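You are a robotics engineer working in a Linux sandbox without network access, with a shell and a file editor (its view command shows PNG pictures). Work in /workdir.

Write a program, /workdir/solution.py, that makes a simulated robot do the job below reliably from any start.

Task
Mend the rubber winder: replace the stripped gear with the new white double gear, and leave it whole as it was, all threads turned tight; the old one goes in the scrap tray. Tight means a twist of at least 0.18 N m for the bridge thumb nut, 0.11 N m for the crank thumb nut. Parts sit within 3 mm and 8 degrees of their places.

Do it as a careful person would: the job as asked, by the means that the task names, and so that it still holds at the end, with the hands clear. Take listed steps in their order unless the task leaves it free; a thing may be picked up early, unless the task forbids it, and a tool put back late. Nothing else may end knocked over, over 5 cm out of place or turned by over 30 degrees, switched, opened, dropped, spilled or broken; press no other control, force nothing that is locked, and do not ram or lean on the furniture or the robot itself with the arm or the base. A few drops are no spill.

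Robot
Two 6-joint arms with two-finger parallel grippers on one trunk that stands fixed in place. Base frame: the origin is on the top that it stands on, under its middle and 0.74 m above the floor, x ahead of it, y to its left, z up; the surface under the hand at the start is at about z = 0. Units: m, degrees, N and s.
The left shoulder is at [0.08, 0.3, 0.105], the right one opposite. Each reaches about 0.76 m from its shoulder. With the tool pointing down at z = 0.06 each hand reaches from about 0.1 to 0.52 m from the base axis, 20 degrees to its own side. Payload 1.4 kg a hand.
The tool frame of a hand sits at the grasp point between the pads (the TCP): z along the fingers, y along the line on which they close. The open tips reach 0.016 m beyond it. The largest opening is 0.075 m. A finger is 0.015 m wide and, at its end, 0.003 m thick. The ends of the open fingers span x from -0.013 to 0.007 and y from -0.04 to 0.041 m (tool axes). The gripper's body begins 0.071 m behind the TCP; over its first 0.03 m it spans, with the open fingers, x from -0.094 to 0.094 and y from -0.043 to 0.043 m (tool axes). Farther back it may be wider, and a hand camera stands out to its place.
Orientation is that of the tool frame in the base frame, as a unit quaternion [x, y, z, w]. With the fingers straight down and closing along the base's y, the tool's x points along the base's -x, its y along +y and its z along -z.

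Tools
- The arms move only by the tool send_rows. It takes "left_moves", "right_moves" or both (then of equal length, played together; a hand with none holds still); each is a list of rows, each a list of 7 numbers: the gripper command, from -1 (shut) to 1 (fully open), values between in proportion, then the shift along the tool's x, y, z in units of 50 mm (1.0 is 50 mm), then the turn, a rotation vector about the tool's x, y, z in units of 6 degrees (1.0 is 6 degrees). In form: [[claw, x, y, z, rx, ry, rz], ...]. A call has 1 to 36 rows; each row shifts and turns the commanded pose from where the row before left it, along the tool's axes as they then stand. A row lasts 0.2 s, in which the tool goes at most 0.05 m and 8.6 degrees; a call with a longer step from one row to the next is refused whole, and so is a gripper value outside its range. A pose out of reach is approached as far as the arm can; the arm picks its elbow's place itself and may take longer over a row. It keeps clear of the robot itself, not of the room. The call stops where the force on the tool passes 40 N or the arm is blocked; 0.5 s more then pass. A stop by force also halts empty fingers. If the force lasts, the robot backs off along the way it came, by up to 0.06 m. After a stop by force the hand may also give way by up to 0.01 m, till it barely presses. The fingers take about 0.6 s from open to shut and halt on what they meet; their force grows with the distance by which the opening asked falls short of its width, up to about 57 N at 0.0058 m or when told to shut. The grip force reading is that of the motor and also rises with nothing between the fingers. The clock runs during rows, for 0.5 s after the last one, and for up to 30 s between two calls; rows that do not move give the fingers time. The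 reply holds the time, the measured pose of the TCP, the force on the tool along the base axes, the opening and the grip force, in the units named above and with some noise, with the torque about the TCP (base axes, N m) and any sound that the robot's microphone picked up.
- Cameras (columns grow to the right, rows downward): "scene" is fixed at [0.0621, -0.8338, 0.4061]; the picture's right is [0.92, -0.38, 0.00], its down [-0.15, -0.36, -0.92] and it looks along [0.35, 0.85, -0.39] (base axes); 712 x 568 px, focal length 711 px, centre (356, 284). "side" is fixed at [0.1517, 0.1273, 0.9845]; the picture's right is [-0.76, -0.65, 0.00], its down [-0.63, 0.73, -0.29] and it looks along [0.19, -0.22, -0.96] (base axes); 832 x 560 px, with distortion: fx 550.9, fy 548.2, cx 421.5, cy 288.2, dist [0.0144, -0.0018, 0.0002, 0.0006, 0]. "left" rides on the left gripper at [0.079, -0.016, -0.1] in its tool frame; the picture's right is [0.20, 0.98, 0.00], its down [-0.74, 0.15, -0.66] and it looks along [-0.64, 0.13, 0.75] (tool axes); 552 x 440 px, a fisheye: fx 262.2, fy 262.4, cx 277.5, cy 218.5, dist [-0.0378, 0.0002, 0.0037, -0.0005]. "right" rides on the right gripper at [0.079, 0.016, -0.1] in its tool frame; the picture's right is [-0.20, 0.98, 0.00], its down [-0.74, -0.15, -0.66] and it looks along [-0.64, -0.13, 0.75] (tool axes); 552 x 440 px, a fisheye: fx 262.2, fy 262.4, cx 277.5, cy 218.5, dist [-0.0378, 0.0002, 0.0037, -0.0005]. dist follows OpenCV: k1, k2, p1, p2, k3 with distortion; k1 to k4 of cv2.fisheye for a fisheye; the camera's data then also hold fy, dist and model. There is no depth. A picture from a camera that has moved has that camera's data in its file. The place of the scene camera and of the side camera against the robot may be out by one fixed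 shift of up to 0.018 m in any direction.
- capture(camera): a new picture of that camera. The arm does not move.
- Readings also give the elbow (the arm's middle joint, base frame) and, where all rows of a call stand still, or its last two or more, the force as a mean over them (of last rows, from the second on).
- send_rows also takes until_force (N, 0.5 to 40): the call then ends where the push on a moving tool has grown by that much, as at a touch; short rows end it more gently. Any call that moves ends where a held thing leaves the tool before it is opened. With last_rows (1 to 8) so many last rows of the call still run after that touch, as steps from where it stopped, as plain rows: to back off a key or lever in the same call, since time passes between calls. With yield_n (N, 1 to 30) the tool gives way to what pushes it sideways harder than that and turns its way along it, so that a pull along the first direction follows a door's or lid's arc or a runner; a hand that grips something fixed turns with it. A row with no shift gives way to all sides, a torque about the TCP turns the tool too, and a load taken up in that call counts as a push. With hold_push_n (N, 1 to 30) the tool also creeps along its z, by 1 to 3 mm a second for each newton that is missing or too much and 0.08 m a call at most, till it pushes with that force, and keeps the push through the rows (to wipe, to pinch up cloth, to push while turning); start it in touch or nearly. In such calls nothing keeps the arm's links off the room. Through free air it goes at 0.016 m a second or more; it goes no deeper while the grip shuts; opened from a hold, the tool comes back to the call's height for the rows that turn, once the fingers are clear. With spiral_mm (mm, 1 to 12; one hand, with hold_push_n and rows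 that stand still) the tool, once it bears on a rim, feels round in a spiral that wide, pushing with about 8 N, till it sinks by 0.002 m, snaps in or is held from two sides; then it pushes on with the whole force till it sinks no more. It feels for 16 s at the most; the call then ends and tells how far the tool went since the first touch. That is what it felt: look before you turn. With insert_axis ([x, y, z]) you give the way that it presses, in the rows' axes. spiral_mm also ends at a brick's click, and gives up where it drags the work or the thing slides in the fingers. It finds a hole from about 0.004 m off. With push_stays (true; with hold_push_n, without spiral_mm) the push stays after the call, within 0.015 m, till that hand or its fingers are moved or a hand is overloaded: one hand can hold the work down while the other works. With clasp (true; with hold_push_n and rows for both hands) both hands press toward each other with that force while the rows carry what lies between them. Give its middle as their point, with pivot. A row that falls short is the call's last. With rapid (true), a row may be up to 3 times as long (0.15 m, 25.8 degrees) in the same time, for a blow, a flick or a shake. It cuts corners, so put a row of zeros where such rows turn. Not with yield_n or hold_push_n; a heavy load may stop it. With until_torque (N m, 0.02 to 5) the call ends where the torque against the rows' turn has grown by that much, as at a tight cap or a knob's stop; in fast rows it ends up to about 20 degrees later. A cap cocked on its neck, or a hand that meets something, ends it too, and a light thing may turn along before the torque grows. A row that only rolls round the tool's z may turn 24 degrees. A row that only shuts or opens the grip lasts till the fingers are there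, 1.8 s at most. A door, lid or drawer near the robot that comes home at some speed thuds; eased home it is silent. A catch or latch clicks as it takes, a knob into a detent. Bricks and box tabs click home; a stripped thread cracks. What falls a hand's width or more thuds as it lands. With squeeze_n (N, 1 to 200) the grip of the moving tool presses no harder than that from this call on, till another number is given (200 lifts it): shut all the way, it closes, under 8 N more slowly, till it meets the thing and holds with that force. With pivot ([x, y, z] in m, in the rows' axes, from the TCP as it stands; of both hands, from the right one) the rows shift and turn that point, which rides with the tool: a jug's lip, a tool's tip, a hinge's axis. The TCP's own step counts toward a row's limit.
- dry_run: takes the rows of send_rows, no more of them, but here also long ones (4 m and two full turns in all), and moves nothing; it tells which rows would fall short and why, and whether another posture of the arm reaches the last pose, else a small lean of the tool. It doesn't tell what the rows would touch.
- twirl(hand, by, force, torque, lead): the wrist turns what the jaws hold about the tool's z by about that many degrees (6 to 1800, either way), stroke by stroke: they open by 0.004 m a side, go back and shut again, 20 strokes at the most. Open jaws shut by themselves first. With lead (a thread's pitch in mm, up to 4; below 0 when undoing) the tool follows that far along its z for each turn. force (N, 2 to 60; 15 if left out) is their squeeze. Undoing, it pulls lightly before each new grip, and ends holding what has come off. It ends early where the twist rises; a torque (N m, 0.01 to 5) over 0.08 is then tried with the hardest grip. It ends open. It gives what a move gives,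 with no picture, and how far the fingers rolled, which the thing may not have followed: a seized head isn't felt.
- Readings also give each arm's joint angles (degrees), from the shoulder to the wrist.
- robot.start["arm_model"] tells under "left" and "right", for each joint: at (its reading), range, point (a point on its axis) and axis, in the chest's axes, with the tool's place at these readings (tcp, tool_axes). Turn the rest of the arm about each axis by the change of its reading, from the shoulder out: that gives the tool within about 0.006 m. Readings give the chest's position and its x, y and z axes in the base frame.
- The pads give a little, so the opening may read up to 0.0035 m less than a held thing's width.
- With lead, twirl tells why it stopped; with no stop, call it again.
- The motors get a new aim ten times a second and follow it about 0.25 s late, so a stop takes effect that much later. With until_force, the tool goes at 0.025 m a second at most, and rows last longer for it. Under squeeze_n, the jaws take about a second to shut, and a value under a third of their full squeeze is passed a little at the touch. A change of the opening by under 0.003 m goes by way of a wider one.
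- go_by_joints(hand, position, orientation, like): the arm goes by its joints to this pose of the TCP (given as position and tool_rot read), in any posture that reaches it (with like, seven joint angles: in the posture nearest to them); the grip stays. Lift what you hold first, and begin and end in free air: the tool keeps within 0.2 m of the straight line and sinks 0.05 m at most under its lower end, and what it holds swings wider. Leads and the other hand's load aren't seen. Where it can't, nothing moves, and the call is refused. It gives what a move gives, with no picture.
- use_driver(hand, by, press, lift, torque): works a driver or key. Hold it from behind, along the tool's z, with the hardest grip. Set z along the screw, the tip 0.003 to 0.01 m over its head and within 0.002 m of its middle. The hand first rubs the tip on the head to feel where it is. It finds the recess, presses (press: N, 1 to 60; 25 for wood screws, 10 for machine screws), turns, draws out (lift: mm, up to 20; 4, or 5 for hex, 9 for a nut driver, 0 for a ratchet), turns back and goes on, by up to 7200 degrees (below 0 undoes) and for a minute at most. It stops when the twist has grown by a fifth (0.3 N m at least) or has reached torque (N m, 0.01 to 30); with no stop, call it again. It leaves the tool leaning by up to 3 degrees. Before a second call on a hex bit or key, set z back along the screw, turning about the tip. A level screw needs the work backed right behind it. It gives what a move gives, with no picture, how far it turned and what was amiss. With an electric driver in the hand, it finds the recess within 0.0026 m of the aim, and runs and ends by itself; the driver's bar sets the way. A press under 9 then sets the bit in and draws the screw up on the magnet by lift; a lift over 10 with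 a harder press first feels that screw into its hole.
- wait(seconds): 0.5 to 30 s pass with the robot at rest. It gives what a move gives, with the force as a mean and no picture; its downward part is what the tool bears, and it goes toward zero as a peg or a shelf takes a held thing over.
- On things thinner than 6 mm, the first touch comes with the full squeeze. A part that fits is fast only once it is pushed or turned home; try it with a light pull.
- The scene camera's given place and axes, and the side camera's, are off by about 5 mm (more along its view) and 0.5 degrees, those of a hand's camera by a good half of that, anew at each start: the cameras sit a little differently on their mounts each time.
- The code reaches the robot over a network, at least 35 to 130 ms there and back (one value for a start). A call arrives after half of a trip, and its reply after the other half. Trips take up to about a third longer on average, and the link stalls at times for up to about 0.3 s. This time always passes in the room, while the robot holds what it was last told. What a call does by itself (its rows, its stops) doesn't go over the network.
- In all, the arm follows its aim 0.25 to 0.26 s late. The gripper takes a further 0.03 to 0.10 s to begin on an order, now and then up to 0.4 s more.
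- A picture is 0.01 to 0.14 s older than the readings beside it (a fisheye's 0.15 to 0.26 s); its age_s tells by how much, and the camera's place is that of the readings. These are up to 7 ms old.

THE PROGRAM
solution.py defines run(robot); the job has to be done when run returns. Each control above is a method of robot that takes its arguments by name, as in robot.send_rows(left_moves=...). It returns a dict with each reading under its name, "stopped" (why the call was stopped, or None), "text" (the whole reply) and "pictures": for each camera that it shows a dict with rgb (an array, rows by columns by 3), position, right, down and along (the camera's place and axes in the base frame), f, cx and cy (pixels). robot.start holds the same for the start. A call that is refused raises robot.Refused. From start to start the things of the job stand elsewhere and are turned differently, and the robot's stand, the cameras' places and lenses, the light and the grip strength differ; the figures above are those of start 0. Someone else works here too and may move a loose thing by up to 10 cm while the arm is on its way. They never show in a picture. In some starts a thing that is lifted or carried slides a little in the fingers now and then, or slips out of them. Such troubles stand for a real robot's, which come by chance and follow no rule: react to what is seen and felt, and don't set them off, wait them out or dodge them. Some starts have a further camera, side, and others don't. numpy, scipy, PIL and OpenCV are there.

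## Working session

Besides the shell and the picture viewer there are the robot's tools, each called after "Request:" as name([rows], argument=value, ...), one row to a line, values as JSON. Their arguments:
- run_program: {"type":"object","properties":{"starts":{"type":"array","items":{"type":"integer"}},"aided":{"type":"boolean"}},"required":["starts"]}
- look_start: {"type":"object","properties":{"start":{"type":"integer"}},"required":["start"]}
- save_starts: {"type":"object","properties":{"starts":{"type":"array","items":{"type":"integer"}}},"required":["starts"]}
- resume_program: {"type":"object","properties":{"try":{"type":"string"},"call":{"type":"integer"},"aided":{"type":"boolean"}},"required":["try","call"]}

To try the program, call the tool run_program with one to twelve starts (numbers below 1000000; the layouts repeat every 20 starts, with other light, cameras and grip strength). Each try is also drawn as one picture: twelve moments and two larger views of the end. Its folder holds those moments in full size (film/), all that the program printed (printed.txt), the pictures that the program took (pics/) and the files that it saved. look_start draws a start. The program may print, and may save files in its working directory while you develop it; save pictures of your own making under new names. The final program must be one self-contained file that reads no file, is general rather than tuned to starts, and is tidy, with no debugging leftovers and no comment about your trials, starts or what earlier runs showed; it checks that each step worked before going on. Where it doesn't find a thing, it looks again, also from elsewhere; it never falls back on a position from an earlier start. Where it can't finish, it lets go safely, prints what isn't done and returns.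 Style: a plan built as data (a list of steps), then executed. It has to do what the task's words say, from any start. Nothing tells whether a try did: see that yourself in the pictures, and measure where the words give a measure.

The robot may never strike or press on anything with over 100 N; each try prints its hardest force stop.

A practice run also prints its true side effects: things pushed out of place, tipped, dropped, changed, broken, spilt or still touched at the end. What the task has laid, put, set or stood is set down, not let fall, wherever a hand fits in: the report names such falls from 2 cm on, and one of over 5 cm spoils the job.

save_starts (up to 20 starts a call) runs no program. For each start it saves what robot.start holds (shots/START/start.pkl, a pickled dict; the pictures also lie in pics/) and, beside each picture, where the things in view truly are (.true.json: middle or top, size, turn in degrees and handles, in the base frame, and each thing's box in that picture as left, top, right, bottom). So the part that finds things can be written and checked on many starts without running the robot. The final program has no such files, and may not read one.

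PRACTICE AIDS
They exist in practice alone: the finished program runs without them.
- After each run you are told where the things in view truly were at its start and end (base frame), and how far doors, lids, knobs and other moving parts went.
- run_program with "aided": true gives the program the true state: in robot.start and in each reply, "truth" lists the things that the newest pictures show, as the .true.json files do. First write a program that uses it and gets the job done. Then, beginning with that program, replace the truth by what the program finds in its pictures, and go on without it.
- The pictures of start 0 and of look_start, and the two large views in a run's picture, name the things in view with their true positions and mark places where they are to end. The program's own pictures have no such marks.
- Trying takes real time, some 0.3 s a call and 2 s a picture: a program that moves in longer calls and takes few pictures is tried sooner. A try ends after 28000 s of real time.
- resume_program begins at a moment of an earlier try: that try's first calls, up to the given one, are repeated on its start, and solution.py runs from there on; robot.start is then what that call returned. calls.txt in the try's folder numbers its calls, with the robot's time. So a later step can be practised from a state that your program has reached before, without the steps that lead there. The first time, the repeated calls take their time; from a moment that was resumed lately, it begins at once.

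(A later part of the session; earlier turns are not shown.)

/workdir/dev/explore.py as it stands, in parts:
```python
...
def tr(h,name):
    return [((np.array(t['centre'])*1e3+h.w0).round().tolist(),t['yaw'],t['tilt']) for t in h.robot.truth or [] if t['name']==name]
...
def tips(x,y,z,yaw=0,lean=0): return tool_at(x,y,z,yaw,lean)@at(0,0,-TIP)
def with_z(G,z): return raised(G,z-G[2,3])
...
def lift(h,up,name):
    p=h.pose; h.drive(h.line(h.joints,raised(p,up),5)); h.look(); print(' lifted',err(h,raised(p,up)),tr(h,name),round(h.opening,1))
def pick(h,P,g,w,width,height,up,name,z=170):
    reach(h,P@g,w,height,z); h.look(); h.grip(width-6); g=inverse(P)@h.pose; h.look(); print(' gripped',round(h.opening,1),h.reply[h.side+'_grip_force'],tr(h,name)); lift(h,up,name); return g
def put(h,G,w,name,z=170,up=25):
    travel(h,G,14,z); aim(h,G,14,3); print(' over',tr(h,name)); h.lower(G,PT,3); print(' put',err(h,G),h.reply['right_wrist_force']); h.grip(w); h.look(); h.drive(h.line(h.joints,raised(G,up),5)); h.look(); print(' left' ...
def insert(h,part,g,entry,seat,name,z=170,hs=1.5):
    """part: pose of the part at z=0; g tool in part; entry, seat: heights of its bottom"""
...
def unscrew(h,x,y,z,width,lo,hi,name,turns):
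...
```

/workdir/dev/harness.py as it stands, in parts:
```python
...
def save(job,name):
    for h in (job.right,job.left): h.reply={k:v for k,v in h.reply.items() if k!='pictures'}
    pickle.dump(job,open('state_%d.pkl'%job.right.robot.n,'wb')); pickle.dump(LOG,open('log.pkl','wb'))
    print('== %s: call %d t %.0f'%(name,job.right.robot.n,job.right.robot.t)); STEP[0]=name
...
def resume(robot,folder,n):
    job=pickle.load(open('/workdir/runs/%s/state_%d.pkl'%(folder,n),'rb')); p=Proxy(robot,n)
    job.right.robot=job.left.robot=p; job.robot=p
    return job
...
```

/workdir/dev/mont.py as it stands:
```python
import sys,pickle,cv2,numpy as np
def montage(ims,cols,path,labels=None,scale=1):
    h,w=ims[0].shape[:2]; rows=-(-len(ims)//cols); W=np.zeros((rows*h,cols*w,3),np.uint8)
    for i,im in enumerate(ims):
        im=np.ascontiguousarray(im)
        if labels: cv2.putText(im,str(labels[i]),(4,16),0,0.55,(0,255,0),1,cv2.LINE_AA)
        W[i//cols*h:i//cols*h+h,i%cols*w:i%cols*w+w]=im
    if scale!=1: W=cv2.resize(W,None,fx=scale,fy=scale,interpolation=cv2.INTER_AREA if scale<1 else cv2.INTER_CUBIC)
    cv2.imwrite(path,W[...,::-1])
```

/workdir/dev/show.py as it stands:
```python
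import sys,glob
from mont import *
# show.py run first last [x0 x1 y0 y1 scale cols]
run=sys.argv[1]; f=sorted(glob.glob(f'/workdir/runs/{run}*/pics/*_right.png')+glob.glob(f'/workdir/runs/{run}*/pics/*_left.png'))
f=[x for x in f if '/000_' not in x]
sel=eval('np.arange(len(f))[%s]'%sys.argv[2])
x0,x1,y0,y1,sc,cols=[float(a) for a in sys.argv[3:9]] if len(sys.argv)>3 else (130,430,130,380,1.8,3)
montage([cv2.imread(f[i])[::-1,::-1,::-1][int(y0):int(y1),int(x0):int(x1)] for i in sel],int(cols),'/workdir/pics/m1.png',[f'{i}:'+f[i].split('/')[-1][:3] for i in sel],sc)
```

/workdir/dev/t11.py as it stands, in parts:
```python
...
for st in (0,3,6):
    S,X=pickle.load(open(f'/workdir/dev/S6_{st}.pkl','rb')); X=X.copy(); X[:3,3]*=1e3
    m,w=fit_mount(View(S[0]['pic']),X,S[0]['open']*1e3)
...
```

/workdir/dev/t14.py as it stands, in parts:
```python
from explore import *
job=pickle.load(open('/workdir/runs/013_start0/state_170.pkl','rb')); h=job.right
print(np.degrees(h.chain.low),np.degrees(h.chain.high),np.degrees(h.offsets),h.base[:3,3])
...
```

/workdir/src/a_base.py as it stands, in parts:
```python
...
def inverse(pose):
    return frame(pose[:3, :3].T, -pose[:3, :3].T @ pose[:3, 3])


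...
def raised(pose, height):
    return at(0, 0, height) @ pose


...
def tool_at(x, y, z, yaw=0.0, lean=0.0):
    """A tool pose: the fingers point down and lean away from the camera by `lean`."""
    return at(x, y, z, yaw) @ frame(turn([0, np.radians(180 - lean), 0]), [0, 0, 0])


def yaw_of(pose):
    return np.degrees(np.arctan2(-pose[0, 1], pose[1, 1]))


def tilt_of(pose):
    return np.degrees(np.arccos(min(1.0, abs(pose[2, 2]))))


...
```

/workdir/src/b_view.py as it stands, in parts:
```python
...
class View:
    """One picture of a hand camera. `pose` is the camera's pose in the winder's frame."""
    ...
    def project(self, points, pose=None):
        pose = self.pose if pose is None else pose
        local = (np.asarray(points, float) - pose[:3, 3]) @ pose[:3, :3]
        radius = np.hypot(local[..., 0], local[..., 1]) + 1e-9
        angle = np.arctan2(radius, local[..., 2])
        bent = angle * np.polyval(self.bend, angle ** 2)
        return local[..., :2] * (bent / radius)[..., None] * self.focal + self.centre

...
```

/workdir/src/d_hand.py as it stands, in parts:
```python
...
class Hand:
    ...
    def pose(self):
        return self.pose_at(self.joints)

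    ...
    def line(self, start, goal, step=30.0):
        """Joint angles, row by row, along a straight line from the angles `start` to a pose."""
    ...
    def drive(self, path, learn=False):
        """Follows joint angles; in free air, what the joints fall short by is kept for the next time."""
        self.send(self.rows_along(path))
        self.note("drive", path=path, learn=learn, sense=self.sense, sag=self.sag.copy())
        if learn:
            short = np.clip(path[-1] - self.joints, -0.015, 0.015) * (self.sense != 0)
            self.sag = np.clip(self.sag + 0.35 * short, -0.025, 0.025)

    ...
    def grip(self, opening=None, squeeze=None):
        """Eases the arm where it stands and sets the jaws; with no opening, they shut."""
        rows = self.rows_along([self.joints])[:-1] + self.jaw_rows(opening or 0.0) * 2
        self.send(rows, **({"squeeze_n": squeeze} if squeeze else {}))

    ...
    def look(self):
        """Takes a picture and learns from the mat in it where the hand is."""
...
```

```bash
cd /workdir; cat > solution.py <<'E'
import sys; sys.path.insert(0,'/workdir/dev')
from explore import *
def run(robot):
    job=resume(robot,'013_start0',170); h=job.right
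    unscrew(h,0,-78,94,26,-95,45,'bridge thumb nut',6.3); put(h,tips(70,-250,14),38,'bridge thumb nut',z=150); save(job,'nut 2')
    g=pick(h,at(0,-1,83.5),tips(0,0,0.8,90),48,36,14,28,'gear bridge'); lift(h,32,'gear bridge')
    put(h,at(-20,-350,9,-90)@g,48,'gear bridge',z=160); save(job,'bridge parked')
    for G in (tool_at(-30,-10,170,0,10),tool_at(-70,-10,150,0,20),tool_at(-75,-10,120,0,30),tool_at(-30,-10,170,0,10),tool_at(0,-10,160,90,0),tool_at(20,0,160,45,0)):
        h.go(with_z(h.pose,170),with_z(G,170),G); h.look()
    save(job,'looked')
    g=pick(h,at(0,10,73),tips(0,0,2,70),24,13,14,32,'spacer'); print([t['name'] for t in h.robot.truth])
    put(h,at(70,-300,9,-70)@g,26,'spacer',z=160); save(job,'spacer parked')
    g=pick(h,at(0,-30,53),tips(0,0,20,20,12),28,16,22,92,'drive gear')
    put(h,at(-95,50,9,0)@g,28,'drive gear',z=185,up=50); save(job,'drive gear parked')
    for G in (tool_at(-30,10,170,0,10),tool_at(0,10,160,90,0)):
        h.go(with_z(h.pose,170),with_z(G,170),G); h.look()
    g=pick(h,at(0,10,53),tips(0,0,10,90),35,23,14,52,'stripped gear')
    put(h,at(70,130,9,-60)@g,35,'stripped gear',z=175); save(job,'old gear parked')
    for G in (tool_at(-30,10,170,0,10),tool_at(-70,10,150,0,20),tool_at(-75,10,120,0,30),tool_at(-30,10,170,0,10),tool_at(0,20,160,90,0)):
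        h.go(with_z(h.pose,170),with_z(G,170),G); h.look()
    save(job,'empty')
E
```

```text
(no output)
```

Request:
resume_program(try="013_start0", call=170, aided=true)

```text
start 0: the program ran to its end; ended at 674 s after 183 calls; force stops 0; side effects: none; picture: runs/014_start0/film.png
truly, at the start (base frame, m): pinion middle [0.355, -0.12, 0.068], turned -90.0 degrees; white double gear middle [0.273, -0.405, 0.019], turned 171.0 degrees; drive gear middle [0.355, -0.2, 0.082], turned -90.0 degrees; gear bridge middle [0.355, -0.171, 0.086], turned -90.0 degrees; crank middle [0.355, -0.174, 0.115], turned -90.0 degrees; bridge thumb nut middle [0.355, -0.094, 0.096], turned -90.0 degrees; bridge thumb nut middle [0.355, -0.248, 0.096], turned -90.0 degrees; crank thumb nut middle [0.355, -0.2, 0.123], turned -90.0 degrees; stripped gear middle [0.355, -0.16, 0.063], turned -90.0 degrees; scrap tray top [0.325, 0.16, 0.013], turned -90.0 degrees; winder frame middle [0.355, -0.17, 0.071], turned -90.0 degrees; winder board middle [0.395, -0.17, 0.014], turned -90.0 degrees; scrap tray middle [0.325, 0.16, 0.022], turned -90.0 degrees; winder leaflet middle [0.685, -0.17, 0.133], turned -90.0 degrees; ring weight middle [0.335, -0.71, 0.01], turned -90.0 degrees; ring weight middle [0.27, -0.71, 0.01], turned -90.0 degrees
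truly, at the end (base frame, m): pinion middle [0.355, -0.12, 0.068], turned -90.0 degrees; white double gear middle [0.273, -0.405, 0.019], turned 171.0 degrees; drive gear middle [0.263, -0.118, 0.038], turned -93.0 degrees; spacer collar middle [0.424, -0.471, 0.014], turned -158.0 degrees; gear bridge middle [0.335, -0.523, 0.012], turned -179.0 degrees; crank middle [0.325, 0.026, 0.035], turned -90.0 degrees; bridge thumb nut middle [0.427, -0.371, 0.016], turned -143.0 degrees; bridge thumb nut middle [0.425, -0.42, 0.016], turned -76.0 degrees; crank thumb nut middle [0.423, -0.319, 0.016], turned -122.0 degrees; stripped gear middle [0.417, -0.045, 0.019], turned -148.0 degrees; scrap tray top [0.325, 0.16, 0.013], turned -90.0 degrees; winder frame middle [0.355, -0.17, 0.071], turned -90.0 degrees; winder board middle [0.395, -0.17, 0.014], turned -90.0 degrees; scrap tray middle [0.325, 0.16, 0.022], turned -90.0 degrees; winder leaflet middle [0.685, -0.17, 0.133], turned -90.0 degrees
[ 0.19  0.24  0.06 -0.06 -0.11] -> [ 1.06  1.74  0.03 -0.02 -0.36  0.  ] tw 0.01 op 24.9 9.9 [([72.0, -201.0, 16.0], -143.0, 0), ([0.0, -78.0, 102.0], -35.0, 1)]
  pull 6.2 [-0.71 -0.2   6.57 -0.04  0.11 -0.  ] [-1.7, -0.3, -1.4]
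 lifted [-0.47 -0.01 -2.25 -0.77 -0.33 -0.7 ] [([72.0, -201.0, 16.0], -143.0, 0), ([0.0, -77.0, 123.0], -34.0, 1)] 24.5
  aim 0.4
 over [([72.0, -201.0, 16.0], -143.0, 0), ([72.0, -251.0, 29.0], -77.0, 2)]
 put [ 0.5  -0.71  0.62  0.92 -0.66 -0.11] [-0.8, 0.8, 0.1]
 left [([72.0, -201.0, 16.0], -143.0, 0), ([70.0, -250.0, 16.0], -76.0, 0)]
== nut 2: call 227 t 472
  aim 0.9/1.7/1.2 1.1
 reach [-0.46  0.07  1.72 -0.27 -0.85 -0.35]
 gripped 34.7 43.1 [([0.0, -1.0, 87.0], -90.0, 0)]
 lifted [-0.97  0.01 -1.62 -0.18  0.25  0.09] [([-1.0, -1.0, 113.0], -90.0, 1)] 34.7
 lifted [-1.27 -0.47 -4.06  0.89 -1.54  0.01] [([-2.0, -2.0, 141.0], -90.0, 1)] 34.7
  aim 1.3/2.3 2.0/2.0 2.2
 over [([-17.0, -354.0, 27.0], -179.0, 2)]
 put [ 0.05 -2.97 -0.84  0.41  0.06  0.75] [-2.9, 1.2, 2.4]
 left [([-20.0, -353.0, 12.0], -179.0, 0)]
== bridge parked: call 251 t 509
== looked: call 263 t 528
  aim 0.6
 reach [-0.5  -0.05  0.09 -0.15 -0.11 -0.21]
 gripped 11.9 43.3 []
 lifted [ 0.37  1.45 -0.97 -0.01 -0.09  0.13] [] 11.9
['pinion', 'white double gear', 'drive gear', 'spacer collar', 'gear bridge', 'crank', 'bridge thumb nut', 'bridge thumb nut', 'crank thumb nut', 'stripped gear', 'scrap tray', 'winder frame', 'winder board', 'scrap tray', 'winder leaflet']
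  aim 1.7/1.6 1.7
 over []
 put [-1.63 -0.71 -0.29  0.38  0.26  0.89] [-1.8, 1.2, 1.2]
 left []
== spacer parked: call 280 t 553
  aim 3.2/1.4 1.1
 reach [-0.39  1.2   0.75  0.21  0.01 -0.91]
 gripped 16.1 37.3 [([0.0, -30.0, 82.0], -92.0, 0)]
 lifted [ 0.85  0.37 -1.86  0.09 -0.13  0.05] [([1.0, -29.0, 173.0], -92.0, 0)] 16.1
  aim 2.0/2.1/2.3/2.1 2.1
 over [([-91.0, 54.0, 48.0], -93.0, 3)]
 put [ 2.7   1.73  4.62 -0.3  -0.56 -0.35] [-2.7, -1.9, 7.0]
 left [([-92.0, 52.0, 38.0], -93.0, 0)]
== drive gear parked: call 301 t 589
  aim 1.1
 reach [ 0.65 -0.83  2.37  0.25 -0.58  0.1 ]
 gripped 22.3 56.6 [([0.0, 10.0, 63.0], -88.0, 0)]
 lifted [ 1.71  1.25 -0.48  0.14 -0.28 -0.  ] [([2.0, 11.0, 115.0], -88.0, 0)] 22.3
  aim 4.6/1.3/3.0/1.7/2.6 5.4/3.9/0.8/2.3/6.0 2.1/3.4/3.6/5.3/4.9 4.8/4.8/1.6/6.6/5.5
 over [([66.0, 127.0, 26.0], -148.0, 2)]
 put [-8.84 -5.58 -0.42  1.23  0.1   0.45] [-1.9, -1.2, 1.5]
 left [([62.0, 125.0, 19.0], -148.0, 0)]
== old gear parked: call 343 t 660
== empty: call 353 t 674
```

```bash
cd /workdir/dev; ls ../runs/014_start0/pics | grep right.png | tr '\n' ' '; python - <<'E'
from explore import *
L=pickle.load(open('/workdir/runs/014_start0/log.pkl','rb'))
k=0
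for e in L:
    if e['kind']=='look':
        print(k,e['n'],e['step'],e['pose'][:3,3].round(),round(yaw_of(e['pose'])),round(tilt_of(e['pose'])),e['fit'] is not None, end=' | '); k+=1
E
```

```text
207_right.png 209_right.png 214_right.png 217_right.png 225_right.png 233_right.png 241_right.png 249_right.png 256_right.png 263_right.png 265_right.png 268_right.png 270_right.png 272_right.png 276_right.png 278_right.png 280_right.png 282_right.png 284_right.png 286_right.png 288_right.png 290_right.png 293_right.png 296_right.png 298_right.png 300_right.png 302_right.png 304_right.png 306_right.png 308_right.png 310_right.png 312_right.png 315_right.png 317_right.png 319_right.png 321_right.png 324_right.png 326_right.png 328_right.png 330_right.png 332_right.png 335_right.png 337_right.png 339_right.png 343_right.png 346_right.png 348_right.png 350_right.png 353_right.png 355_right.png 357_right.png 359_right.png 361_right.png 363_right.png 369_right.png 376_right.png 382_right.png 390_right.png 392_right.png 395_right.png 397_right.png 399_right.png 401_right.png 403_right.png 0 172  [ -0. -78. 122.] -95 3 True | 1 176  [ -0. -78. 123.] -95 3 True | 2 179  [ -0. -78. 109.] -95 0 True | 3 186  [  1. -79. 109.] -95 1 True | 4 193  [  2. -79. 113.] -95 1 True | 5 200  [  1. -78. 114.] -95 0 True | 6 207  [  2. -77. 114.] -95 0 True | 7 214  [ -0. -77. 115.] -95 0 True | 8 220  [  0. -75. 136.] 45 1 True | 9 222  [  72. -250.   43.] 0 2 True | 10 225  [  71. -251.   30.] 0 1 True | 11 227  [  68. -250.   50.] 0 1 True | 12 229 nut 2 [ -0.   0. 114.] 90 3 True | 13 232 nut 2 [ -1.  -2. 114.] 90 3 True | 14 234 nut 2 [ -0.  -1. 101.] 90 1 True | 15 236 nut 2 [ -0.  -1. 102.] 90 1 True | 16 238 nut 2 [ -1.  -2. 128.] 90 1 True | 17 240 nut 2 [ -2.  -2. 156.] 90 2 True | 18 242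 nut 2 [ -19. -353.   40.] 0 2 True | 19 244 nut 2 [ -18. -353.   40.] 1 2 True | 20 246 nut 2 [ -18. -353.   42.] 1 3 True | 21 249 nut 2 [ -20. -353.   27.] 0 1 True | 22 251 nut 2 [ -21. -350.   50.] 0 1 True | 23 253 bridge parked [-31.  -7. 168.] 0 10 True | 24 255 bridge parked [-75.  -9. 154.] 0 21 True | 25 257 bridge parked [-77.  -8. 122.] 0 30 True | 26 259 bridge parked [-31.  -9. 167.] 0 10 True | 27 261 bridge parked [ -2.  -9. 159.] 90 2 True | 28 263 bridge parked [ 16.   1. 161.] 45 6 True | 29 265 looked [ -1.  11. 105.] 70 3 True | 30 267 looked [-0. 10. 90.] 70 0 True | 31 269 looked [-0. 10. 90.] 70 0 True | 32 271 looked [ -0.  11. 122.] 70 0 True | 33 273 looked [  72. -302.   44.] 0 3 True | 34 275 looked [  72. -302.   45.] 1 2 True | 35 278 looked [  68. -300.   26.] 1 0 True | 36 280 looked [  70. -299.   46.] 0 1 True | 37 282 spacer parked [ -5. -31. 109.] 20 16 True | 38 284 spacer parked [ -3. -30. 110.] 19 16 True | 39 286 spacer parked [ -3. -30.  89.] 19 12 True | 40 288 spacer parked [ -3. -30.  89.] 19 12 True | 41 290 spacer parked [ -2. -31. 179.] 19 12 True | 42 292 spacer parked [-95.  53.  59.] 19 15 True | 43 296 spacer parked [-94.  53.  60.] 19 15 True | 44 299 spacer parked [-96.  52.  50.] 19 13 True | 45 301 spacer parked [-97.  50.  97.] 19 13 True | 46 303 drive gear parked [-30.   9. 170.] 0 10 True | 47 305 drive gear parked [ -3.  10. 161.] 90 3 True | 48 307 drive gear parked [-1. 10. 92.] 90 2 True | 49 309 drive gear parked [ 1.  9. 81.] 90 1 True | 50 311 drive gear parked [ 0.  9. 81.] 90 1 True | 51 313 drive gear parked [  1.  10. 133.] 90 1 True | 52 315 drive gear parked [ 70. 129.  52.] 30 4 True | 53 321 drive gear parked [ 67. 127.  51.] 30 2 True | 54 327 drive gear parked [ 68. 129.  47.] 30 3 True | 55 333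 drive gear parked [ 67. 126.  45.] 30 2 True | 56 341 drive gear parked [ 58. 122.  35.] 31 1 True | 57 343 drive gear parked [ 63. 125.  53.] 30 2 True | 58 345 old gear parked [-36.  12. 172.] 0 9 True | 59 347 old gear parked [-74.   8. 153.] 0 19 True | 60 349 old gear parked [-78.  11. 123.] 0 29 True | 61 351 old gear parked [-35.  10. 168.] 0 9 True | 62 353 old gear parked [ -5.  18. 158.] 90 2 True | 
```

```bash
cd /workdir/dev; python - <<'E'
import glob
f=sorted(glob.glob('/workdir/runs/014_start0/pics/*_right.png')); print(len(f))
E
python show.py 014 '[25,26,28,29,31,32]' 110 450 110 390 1.5 3
```

```text
64
```

View /workdir/pics/m1.png

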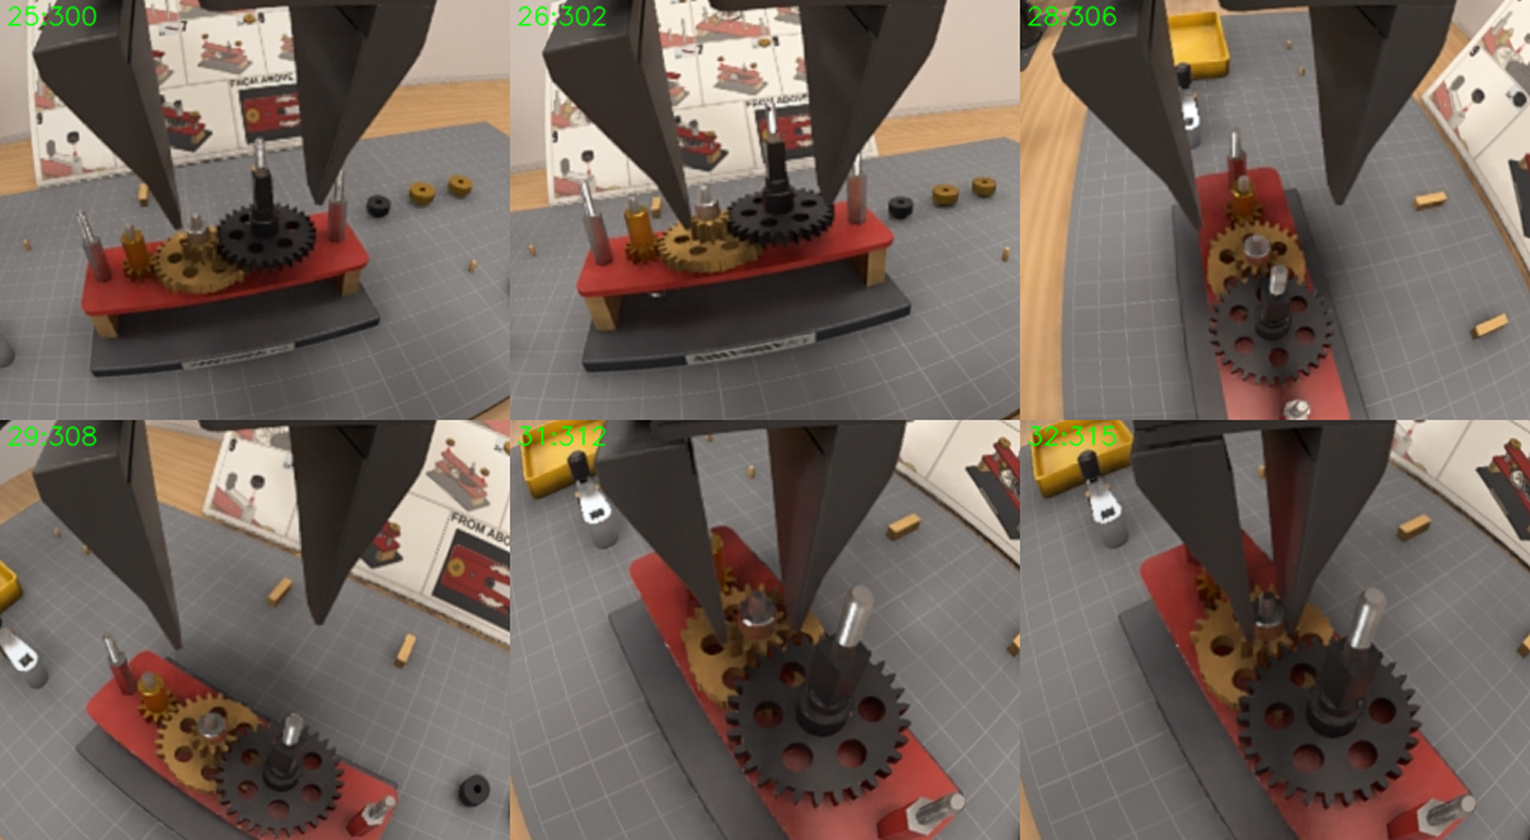

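```bash
cd /workdir/dev; python show.py 014 '[33,42,46,48,52,61]' 110 450 110 390 1.5 3
```

```text
(no output)
```

View /workdir/pics/m1.png

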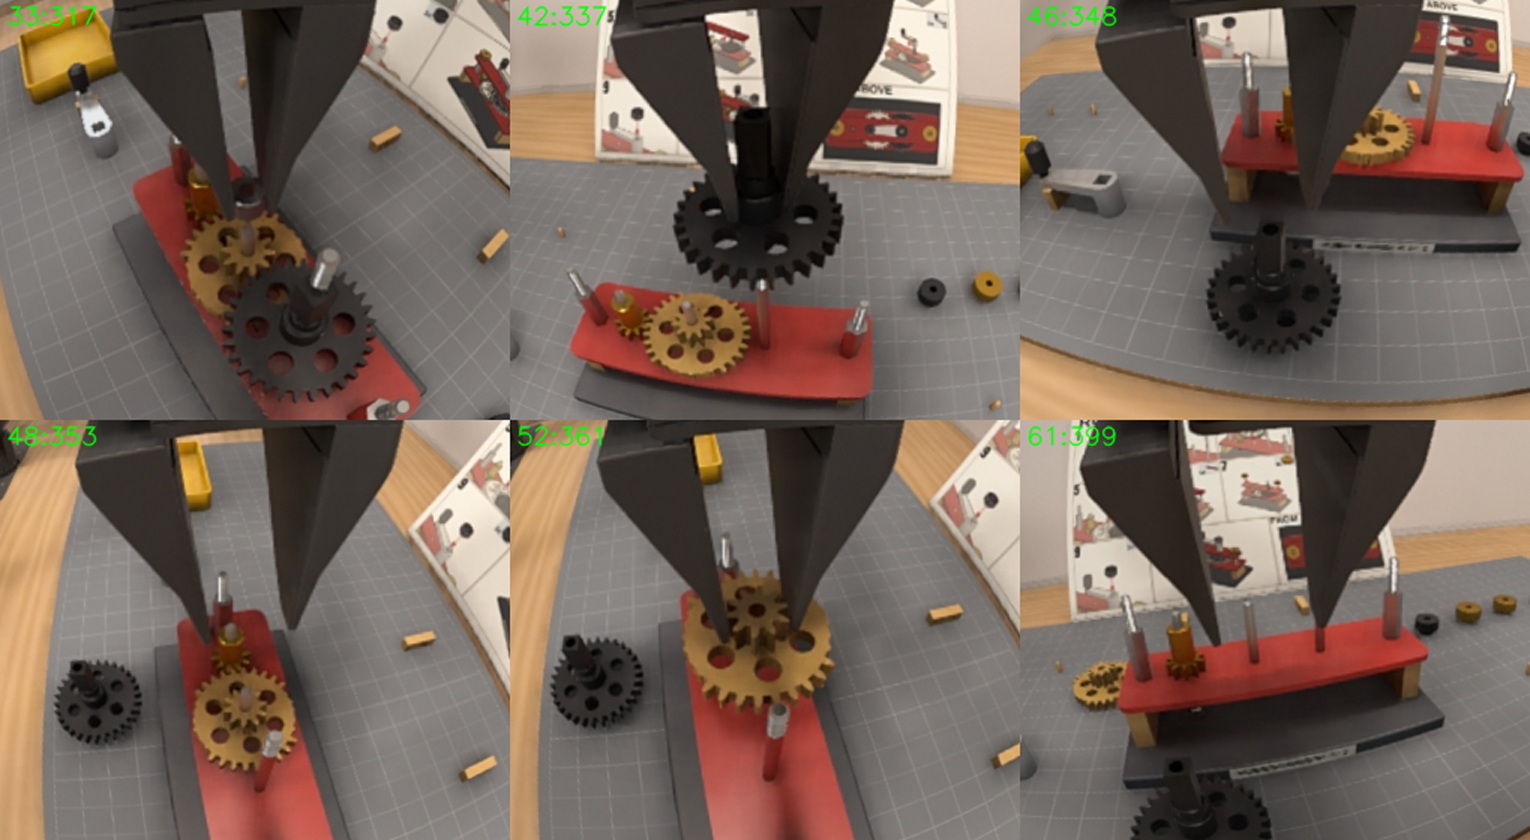

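```bash
cd /workdir; cat > solution.py <<'E'
import sys; sys.path.insert(0,'/workdir/dev')
from explore import *
def away(h,w,up,name):
    h.grip(w); h.look(); h.drive(h.line(h.joints,raised(h.pose,up),5)); h.look(); print(' left',tr(h,name),tr(h,'pinion'))
def run(robot):
    job=resume(robot,'014_start0',353); h=job.right
    n='white double gear'
    g=pick(h,at(-82,-235,9,171),tips(0,0,10,180),35,23,14,30,n,z=160)
    save(job,'white held')
    insert(h,at(0,10,0,-90),g,91,53,n); away(h,35,45,n); save(job,'white in')
    n='drive gear'
    g=pick(h,at(-92,52,9,-93),tips(0,0,20,110,12),28,16,22,40,n,z=175)
    save(job,'drive held')
    insert(h,at(0,-30,0,-90),g,132,53,n,z=190); away(h,28,70,n); save(job,'drive in')
    n='spacer collar'
    g=pick(h,at(69,-301,9,0),tips(0,0,2,-20),24,13,14,30,n,z=160)
    save(job,'spacer held')
    insert(h,at(0,10,0,90),g,91,73,n,z=160); away(h,24,30,n); save(job,'spacer in')
E
```

```text
(no output)
```

Request:
resume_program(try="014_start0", call=353, aided=true)

```text
start 0: the program crashed; ended at 755 s after 70 calls; force stops 0; side effects: none; picture: runs/015_start0/film.png
truly, at the start (base frame, m): pinion middle [0.355, -0.12, 0.068], turned -90.0 degrees; white double gear middle [0.273, -0.405, 0.019], turned 171.0 degrees; drive gear middle [0.355, -0.2, 0.082], turned -90.0 degrees; gear bridge middle [0.355, -0.171, 0.086], turned -90.0 degrees; crank middle [0.355, -0.174, 0.115], turned -90.0 degrees; bridge thumb nut middle [0.355, -0.094, 0.096], turned -90.0 degrees; bridge thumb nut middle [0.355, -0.248, 0.096], turned -90.0 degrees; crank thumb nut middle [0.355, -0.2, 0.123], turned -90.0 degrees; stripped gear middle [0.355, -0.16, 0.063], turned -90.0 degrees; scrap tray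 top [0.325, 0.16, 0.013], turned -90.0 degrees; winder frame middle [0.355, -0.17, 0.071], turned -90.0 degrees; winder board middle [0.395, -0.17, 0.014], turned -90.0 degrees; scrap tray middle [0.325, 0.16, 0.022], turned -90.0 degrees; winder leaflet middle [0.685, -0.17, 0.133], turned -90.0 degrees; ring weight middle [0.335, -0.71, 0.01], turned -90.0 degrees; ring weight middle [0.27, -0.71, 0.01], turned -90.0 degrees
truly, at the end (base frame, m): pinion middle [0.355, -0.12, 0.068], turned -106.0 degrees; white double gear middle [0.273, -0.405, 0.019], turned 171.0 degrees; drive gear middle [0.355, -0.2, 0.082], turned -94.0 degrees; spacer collar middle [0.355, -0.16, 0.078], turned -83.0 degrees; gear bridge middle [0.356, -0.169, 0.106], turned -90.0 degrees; crank middle [0.324, 0.025, 0.035], turned -89.0 degrees; bridge thumb nut middle [0.427, -0.371, 0.016], turned -143.0 degrees; bridge thumb nut middle [0.425, -0.42, 0.016], turned -83.0 degrees; crank thumb nut middle [0.423, -0.319, 0.016], turned -122.0 degrees; stripped gear middle [0.355, -0.16, 0.063], turned -83.0 degrees; scrap tray top [0.325, 0.16, 0.013], turned -90.0 degrees; scrap tray middle [0.325, 0.16, 0.022], turned -90.0 degrees
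  aim 96.8/99.3/98.8/97.3/95.8 95.0/95.6/95.5/96.1/96.3 98.8/97.5/96.8/96.6/96.9 97.5/96.4/96.0/97.0/97.1
 reach [-20.81  88.61 133.51  17.55  -9.84  24.05]
 gripped 35.2 0.2 [([-82.0, -235.0, 19.0], 171.0, 0)]
 lifted [-26.97   2.78  21.11  -4.07 -19.83  -0.15] [([-82.0, -235.0, 19.0], 171.0, 0)] 17.4
== white held: call 384 t 698
  aim 256.5/270.9/320.9/332.1/332.4 329.8/337.8/332.1/333.6/337.9 329.5/331.7/320.9/330.7/322.0 319.7/320.8/311.6/317.1/313.8
 over [([-82.0, -235.0, 19.0], 171.0, 0)]
 probe [ -96.69 -311.72   80.68   16.45  -32.54 -115.11] [0.2, 0.5, -1.1] [([-82.0, -235.0, 19.0], 171.0, 0)]
Traceback (most recent call last):
  File "solution.py", line 10, in run
    insert(h,at(0,10,0,-90),g,91,53,n); away(h,35,45,n); save(job,'white in')
    ~~~~~~^^^^^^^^^^^^^^^^^^^^^^^^^^^^
  File "/workdir/dev/explore.py", line 33, in insert
    aim(h,G,9,0.55,point,hs); print(' over',tr(h,name))
    ~~~^^^^^^^^^^^^^^^^^^^^^
  File "/workdir/dev/explore.py", line 14, in aim
    h.look(); n=len(LOG); ok=h.line_up(G,point,height,slack,hs)
                             ~~~~~~~~~^^^^^^^^^^^^^^^^^^^^^^^^^
  File "core_used.py", line 455, in line_up
    end = self.joints_for(goal, self.joints)
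  File "core_used.py", line 360, in joints_for
    raise Trouble("a place is out of reach")
core.Trouble: a place is out of reach
```

View /workdir/runs/015_start0/film.png

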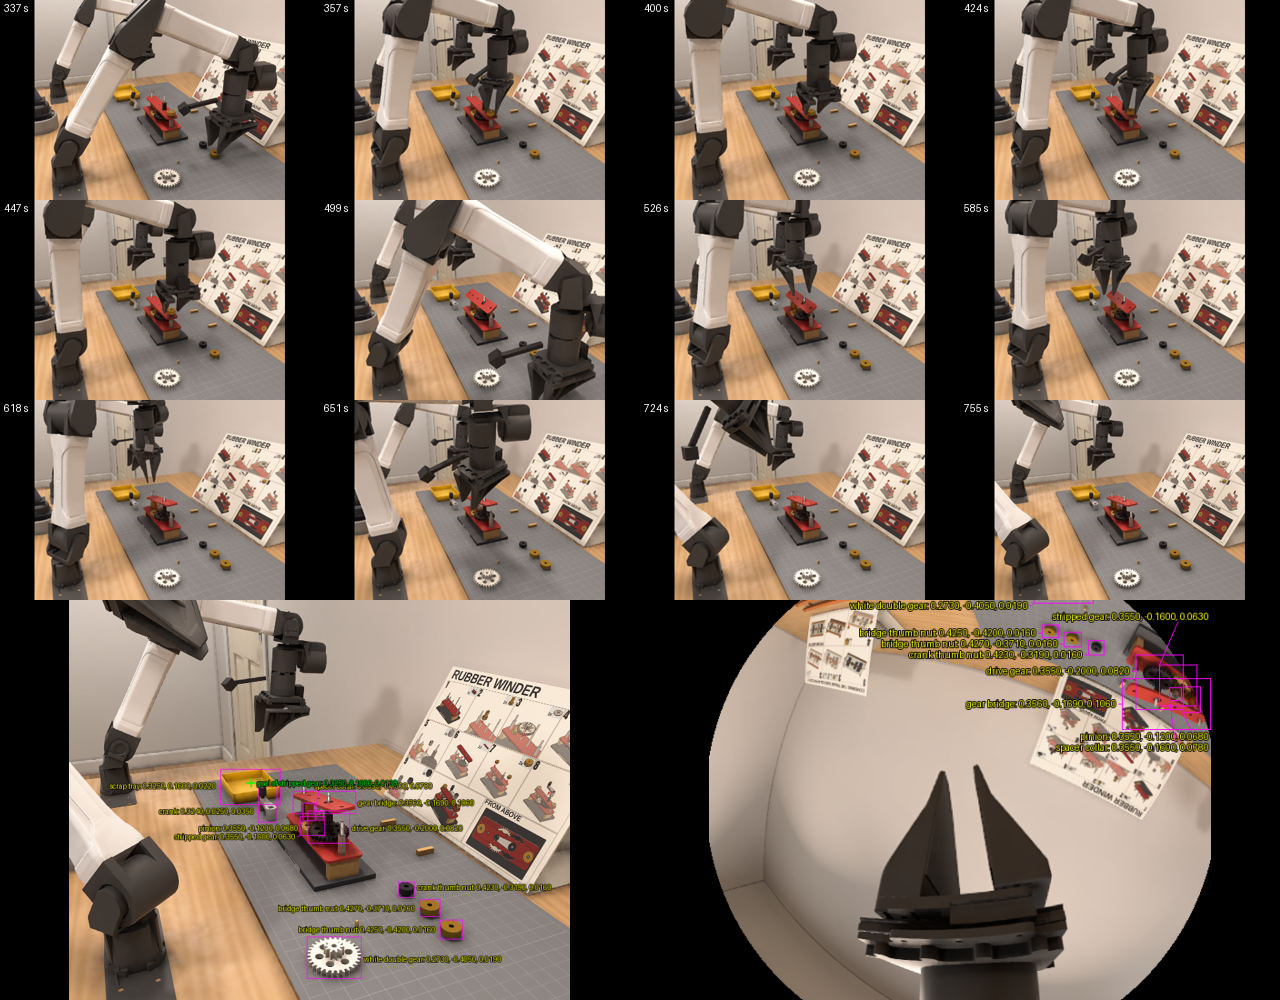

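```bash
cd /workdir/runs; wc -l 013_start0/calls.txt 014_start0/calls.txt 015_start0/calls.txt; cut -c1-150 015_start0/calls.txt | sed -n '165,250p' | cut -c1-110 | awk 'NR%3==0'; echo; cut -c1-110 014_start0/calls.txt | sed -n '165,250p' | awk 'NR%3==0'
```

```text
  238 013_start0/calls.txt
  353 014_start0/calls.txt
  423 015_start0/calls.txt
 1014 total
167 334.2 s send_rows
170 336.8 s capture
173 345.5 s send_rows
176 349.6 s capture
179 353.2 s capture
182 363.5 s send_rows
185 373.0 s send_rows
188 380.1 s send_rows
191 389.9 s send_rows
194 396.6 s send_rows
197 406.3 s send_rows
200 413.0 s capture
203 423.7 s send_rows
206 433.3 s send_rows
209 440.2 s send_rows
212 449.9 s send_rows
215 457.1 s send_rows
218 460.8 s send_rows
221 467.3 s send_rows
224 471.1 s send_rows
227 473.5 s capture
230 482.3 s send_rows
233 486.4 s send_rows
236 488.3 s capture
239 493.4 s send_rows
242 499.3 s capture
245 504.0 s send_rows
248 507.5 s send_rows

167 334.2 s send_rows
170 336.8 s capture
173 345.5 s send_rows
176 349.6 s capture
179 353.2 s capture
182 363.1 s send_rows
185 372.5 s send_rows
188 379.6 s send_rows
191 389.4 s send_rows
194 396.1 s send_rows
197 405.7 s send_rows
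200 412.4 s capture
203 422.9 s send_rows
206 432.3 s send_rows
209 439.1 s send_rows
212 448.9 s send_rows
215 455.9 s send_rows
218 459.7 s send_rows
221 466.2 s send_rows
224 469.8 s send_rows
227 472.2 s capture
230 481.0 s send_rows
233 485.2 s send_rows
236 487.2 s capture
239 492.2 s send_rows
242 498.1 s capture
245 502.8 s send_rows
248 506.3 s send_rows
```

```bash
cd /workdir/dev; cat > data.py <<'E'
from explore import *
from mont import montage
import json
def looks(run):
    d=glob.glob('/workdir/runs/%s*'%run)[0]
    L=[e for e in pickle.load(open(d+'/log.pkl','rb')) if e['kind']=='look']
    fs=sorted(glob.glob(d+'/pics/*_right.json')+glob.glob(d+'/pics/*_left.json'),key=lambda f:int(f.split('/')[-1].split('_')[0]))
    js=[json.load(open(f)) for f in fs]; i=0
    for e in L:
        for k in range(i,len(fs)):
            if np.allclose(js[k]['position'],e['pic']['position'],atol=1e-6): e['file']=fs[k][:-5]+'.png'; i=k+1; break
    return L
def view_of(e):
    v=View(dict(e['pic'],rgb=cv2.imread(e['file'])[...,::-1])); v.pose=e['fit'] if e['fit'] is not None else e['pose']@e['mount']
    v.tool=v.pose@inverse(e['mount']); v.opening=e['opening']; return v
def rectify(v,centre,size,px,mode='top'):
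    """ortho picture of plane z through centre (x up, y left), or a pinhole zoom (mode 'zoom')"""
    g=(np.arange(px)+.5)/px*size-size/2; a,b=np.meshgrid(g,g); c=np.array(centre,float)
    if mode=='top': ex,ey=np.array([0,-1.,0]),np.array([-1.,0,0])
    else:
        d=c-v.pose[:3,3]; d/=np.linalg.norm(d); ex=np.cross(d,UP); ex/=np.linalg.norm(ex); ey=np.cross(d,ex)
    P=c+a[...,None]*ex+b[...,None]*ey
    im=cv2.remap(v.rgb,v.project(P).astype(np.float32),None,cv2.INTER_CUBIC)
    def to(Q):
        o=v.pose[:3,3]; n=np.cross(ex,ey); t=((c-o)@n)/((Q-o)@n); H=o+(Q-o)*t[:,None]-c
        return (np.c_[H@ex,H@ey]+size/2)/size*px-.5
    return np.clip(im,0,255).astype(np.uint8),to
def gamma(im,g=0.65): return (255*(im/255.)**g).astype(np.uint8)
def ticks(im,size,step=5):
    px=im.shape[0]; im=np.ascontiguousarray(im)
    for k in np.arange(-(size//2//step),size//2//step+1):
        p=int(round((k*step+size/2)/size*px)); l=8 if k%2==0 else 4
        cv2.line(im,(p,px//2-l//2),(p,px//2+l//2),(0,255,255),1); cv2.line(im,(px//2-l//2,p),(px//2+l//2,p),(0,255,255),1)
    return im
E
cat > t15.py <<'E'
from data import *
L=looks('014')
ims=[]
for k,c,s,m in [(49,(0,10,61),72,'top'),(47,(0,10,73),72,'top'),(38,(0,-30,71),72,'top'),(17,(-2,-2,143.5),200,'top'),(45,(-92,52,38),76,'zoom'),(25,(0,-30,90),90,'zoom')]:
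    v=view_of(L[k]); im,to=rectify(v,c,s,500,m); ims.append(ticks(gamma(im),s))
montage(ims,3,'/workdir/pics/m1.png')
E
python t15.py
```

```text
(no output)
```

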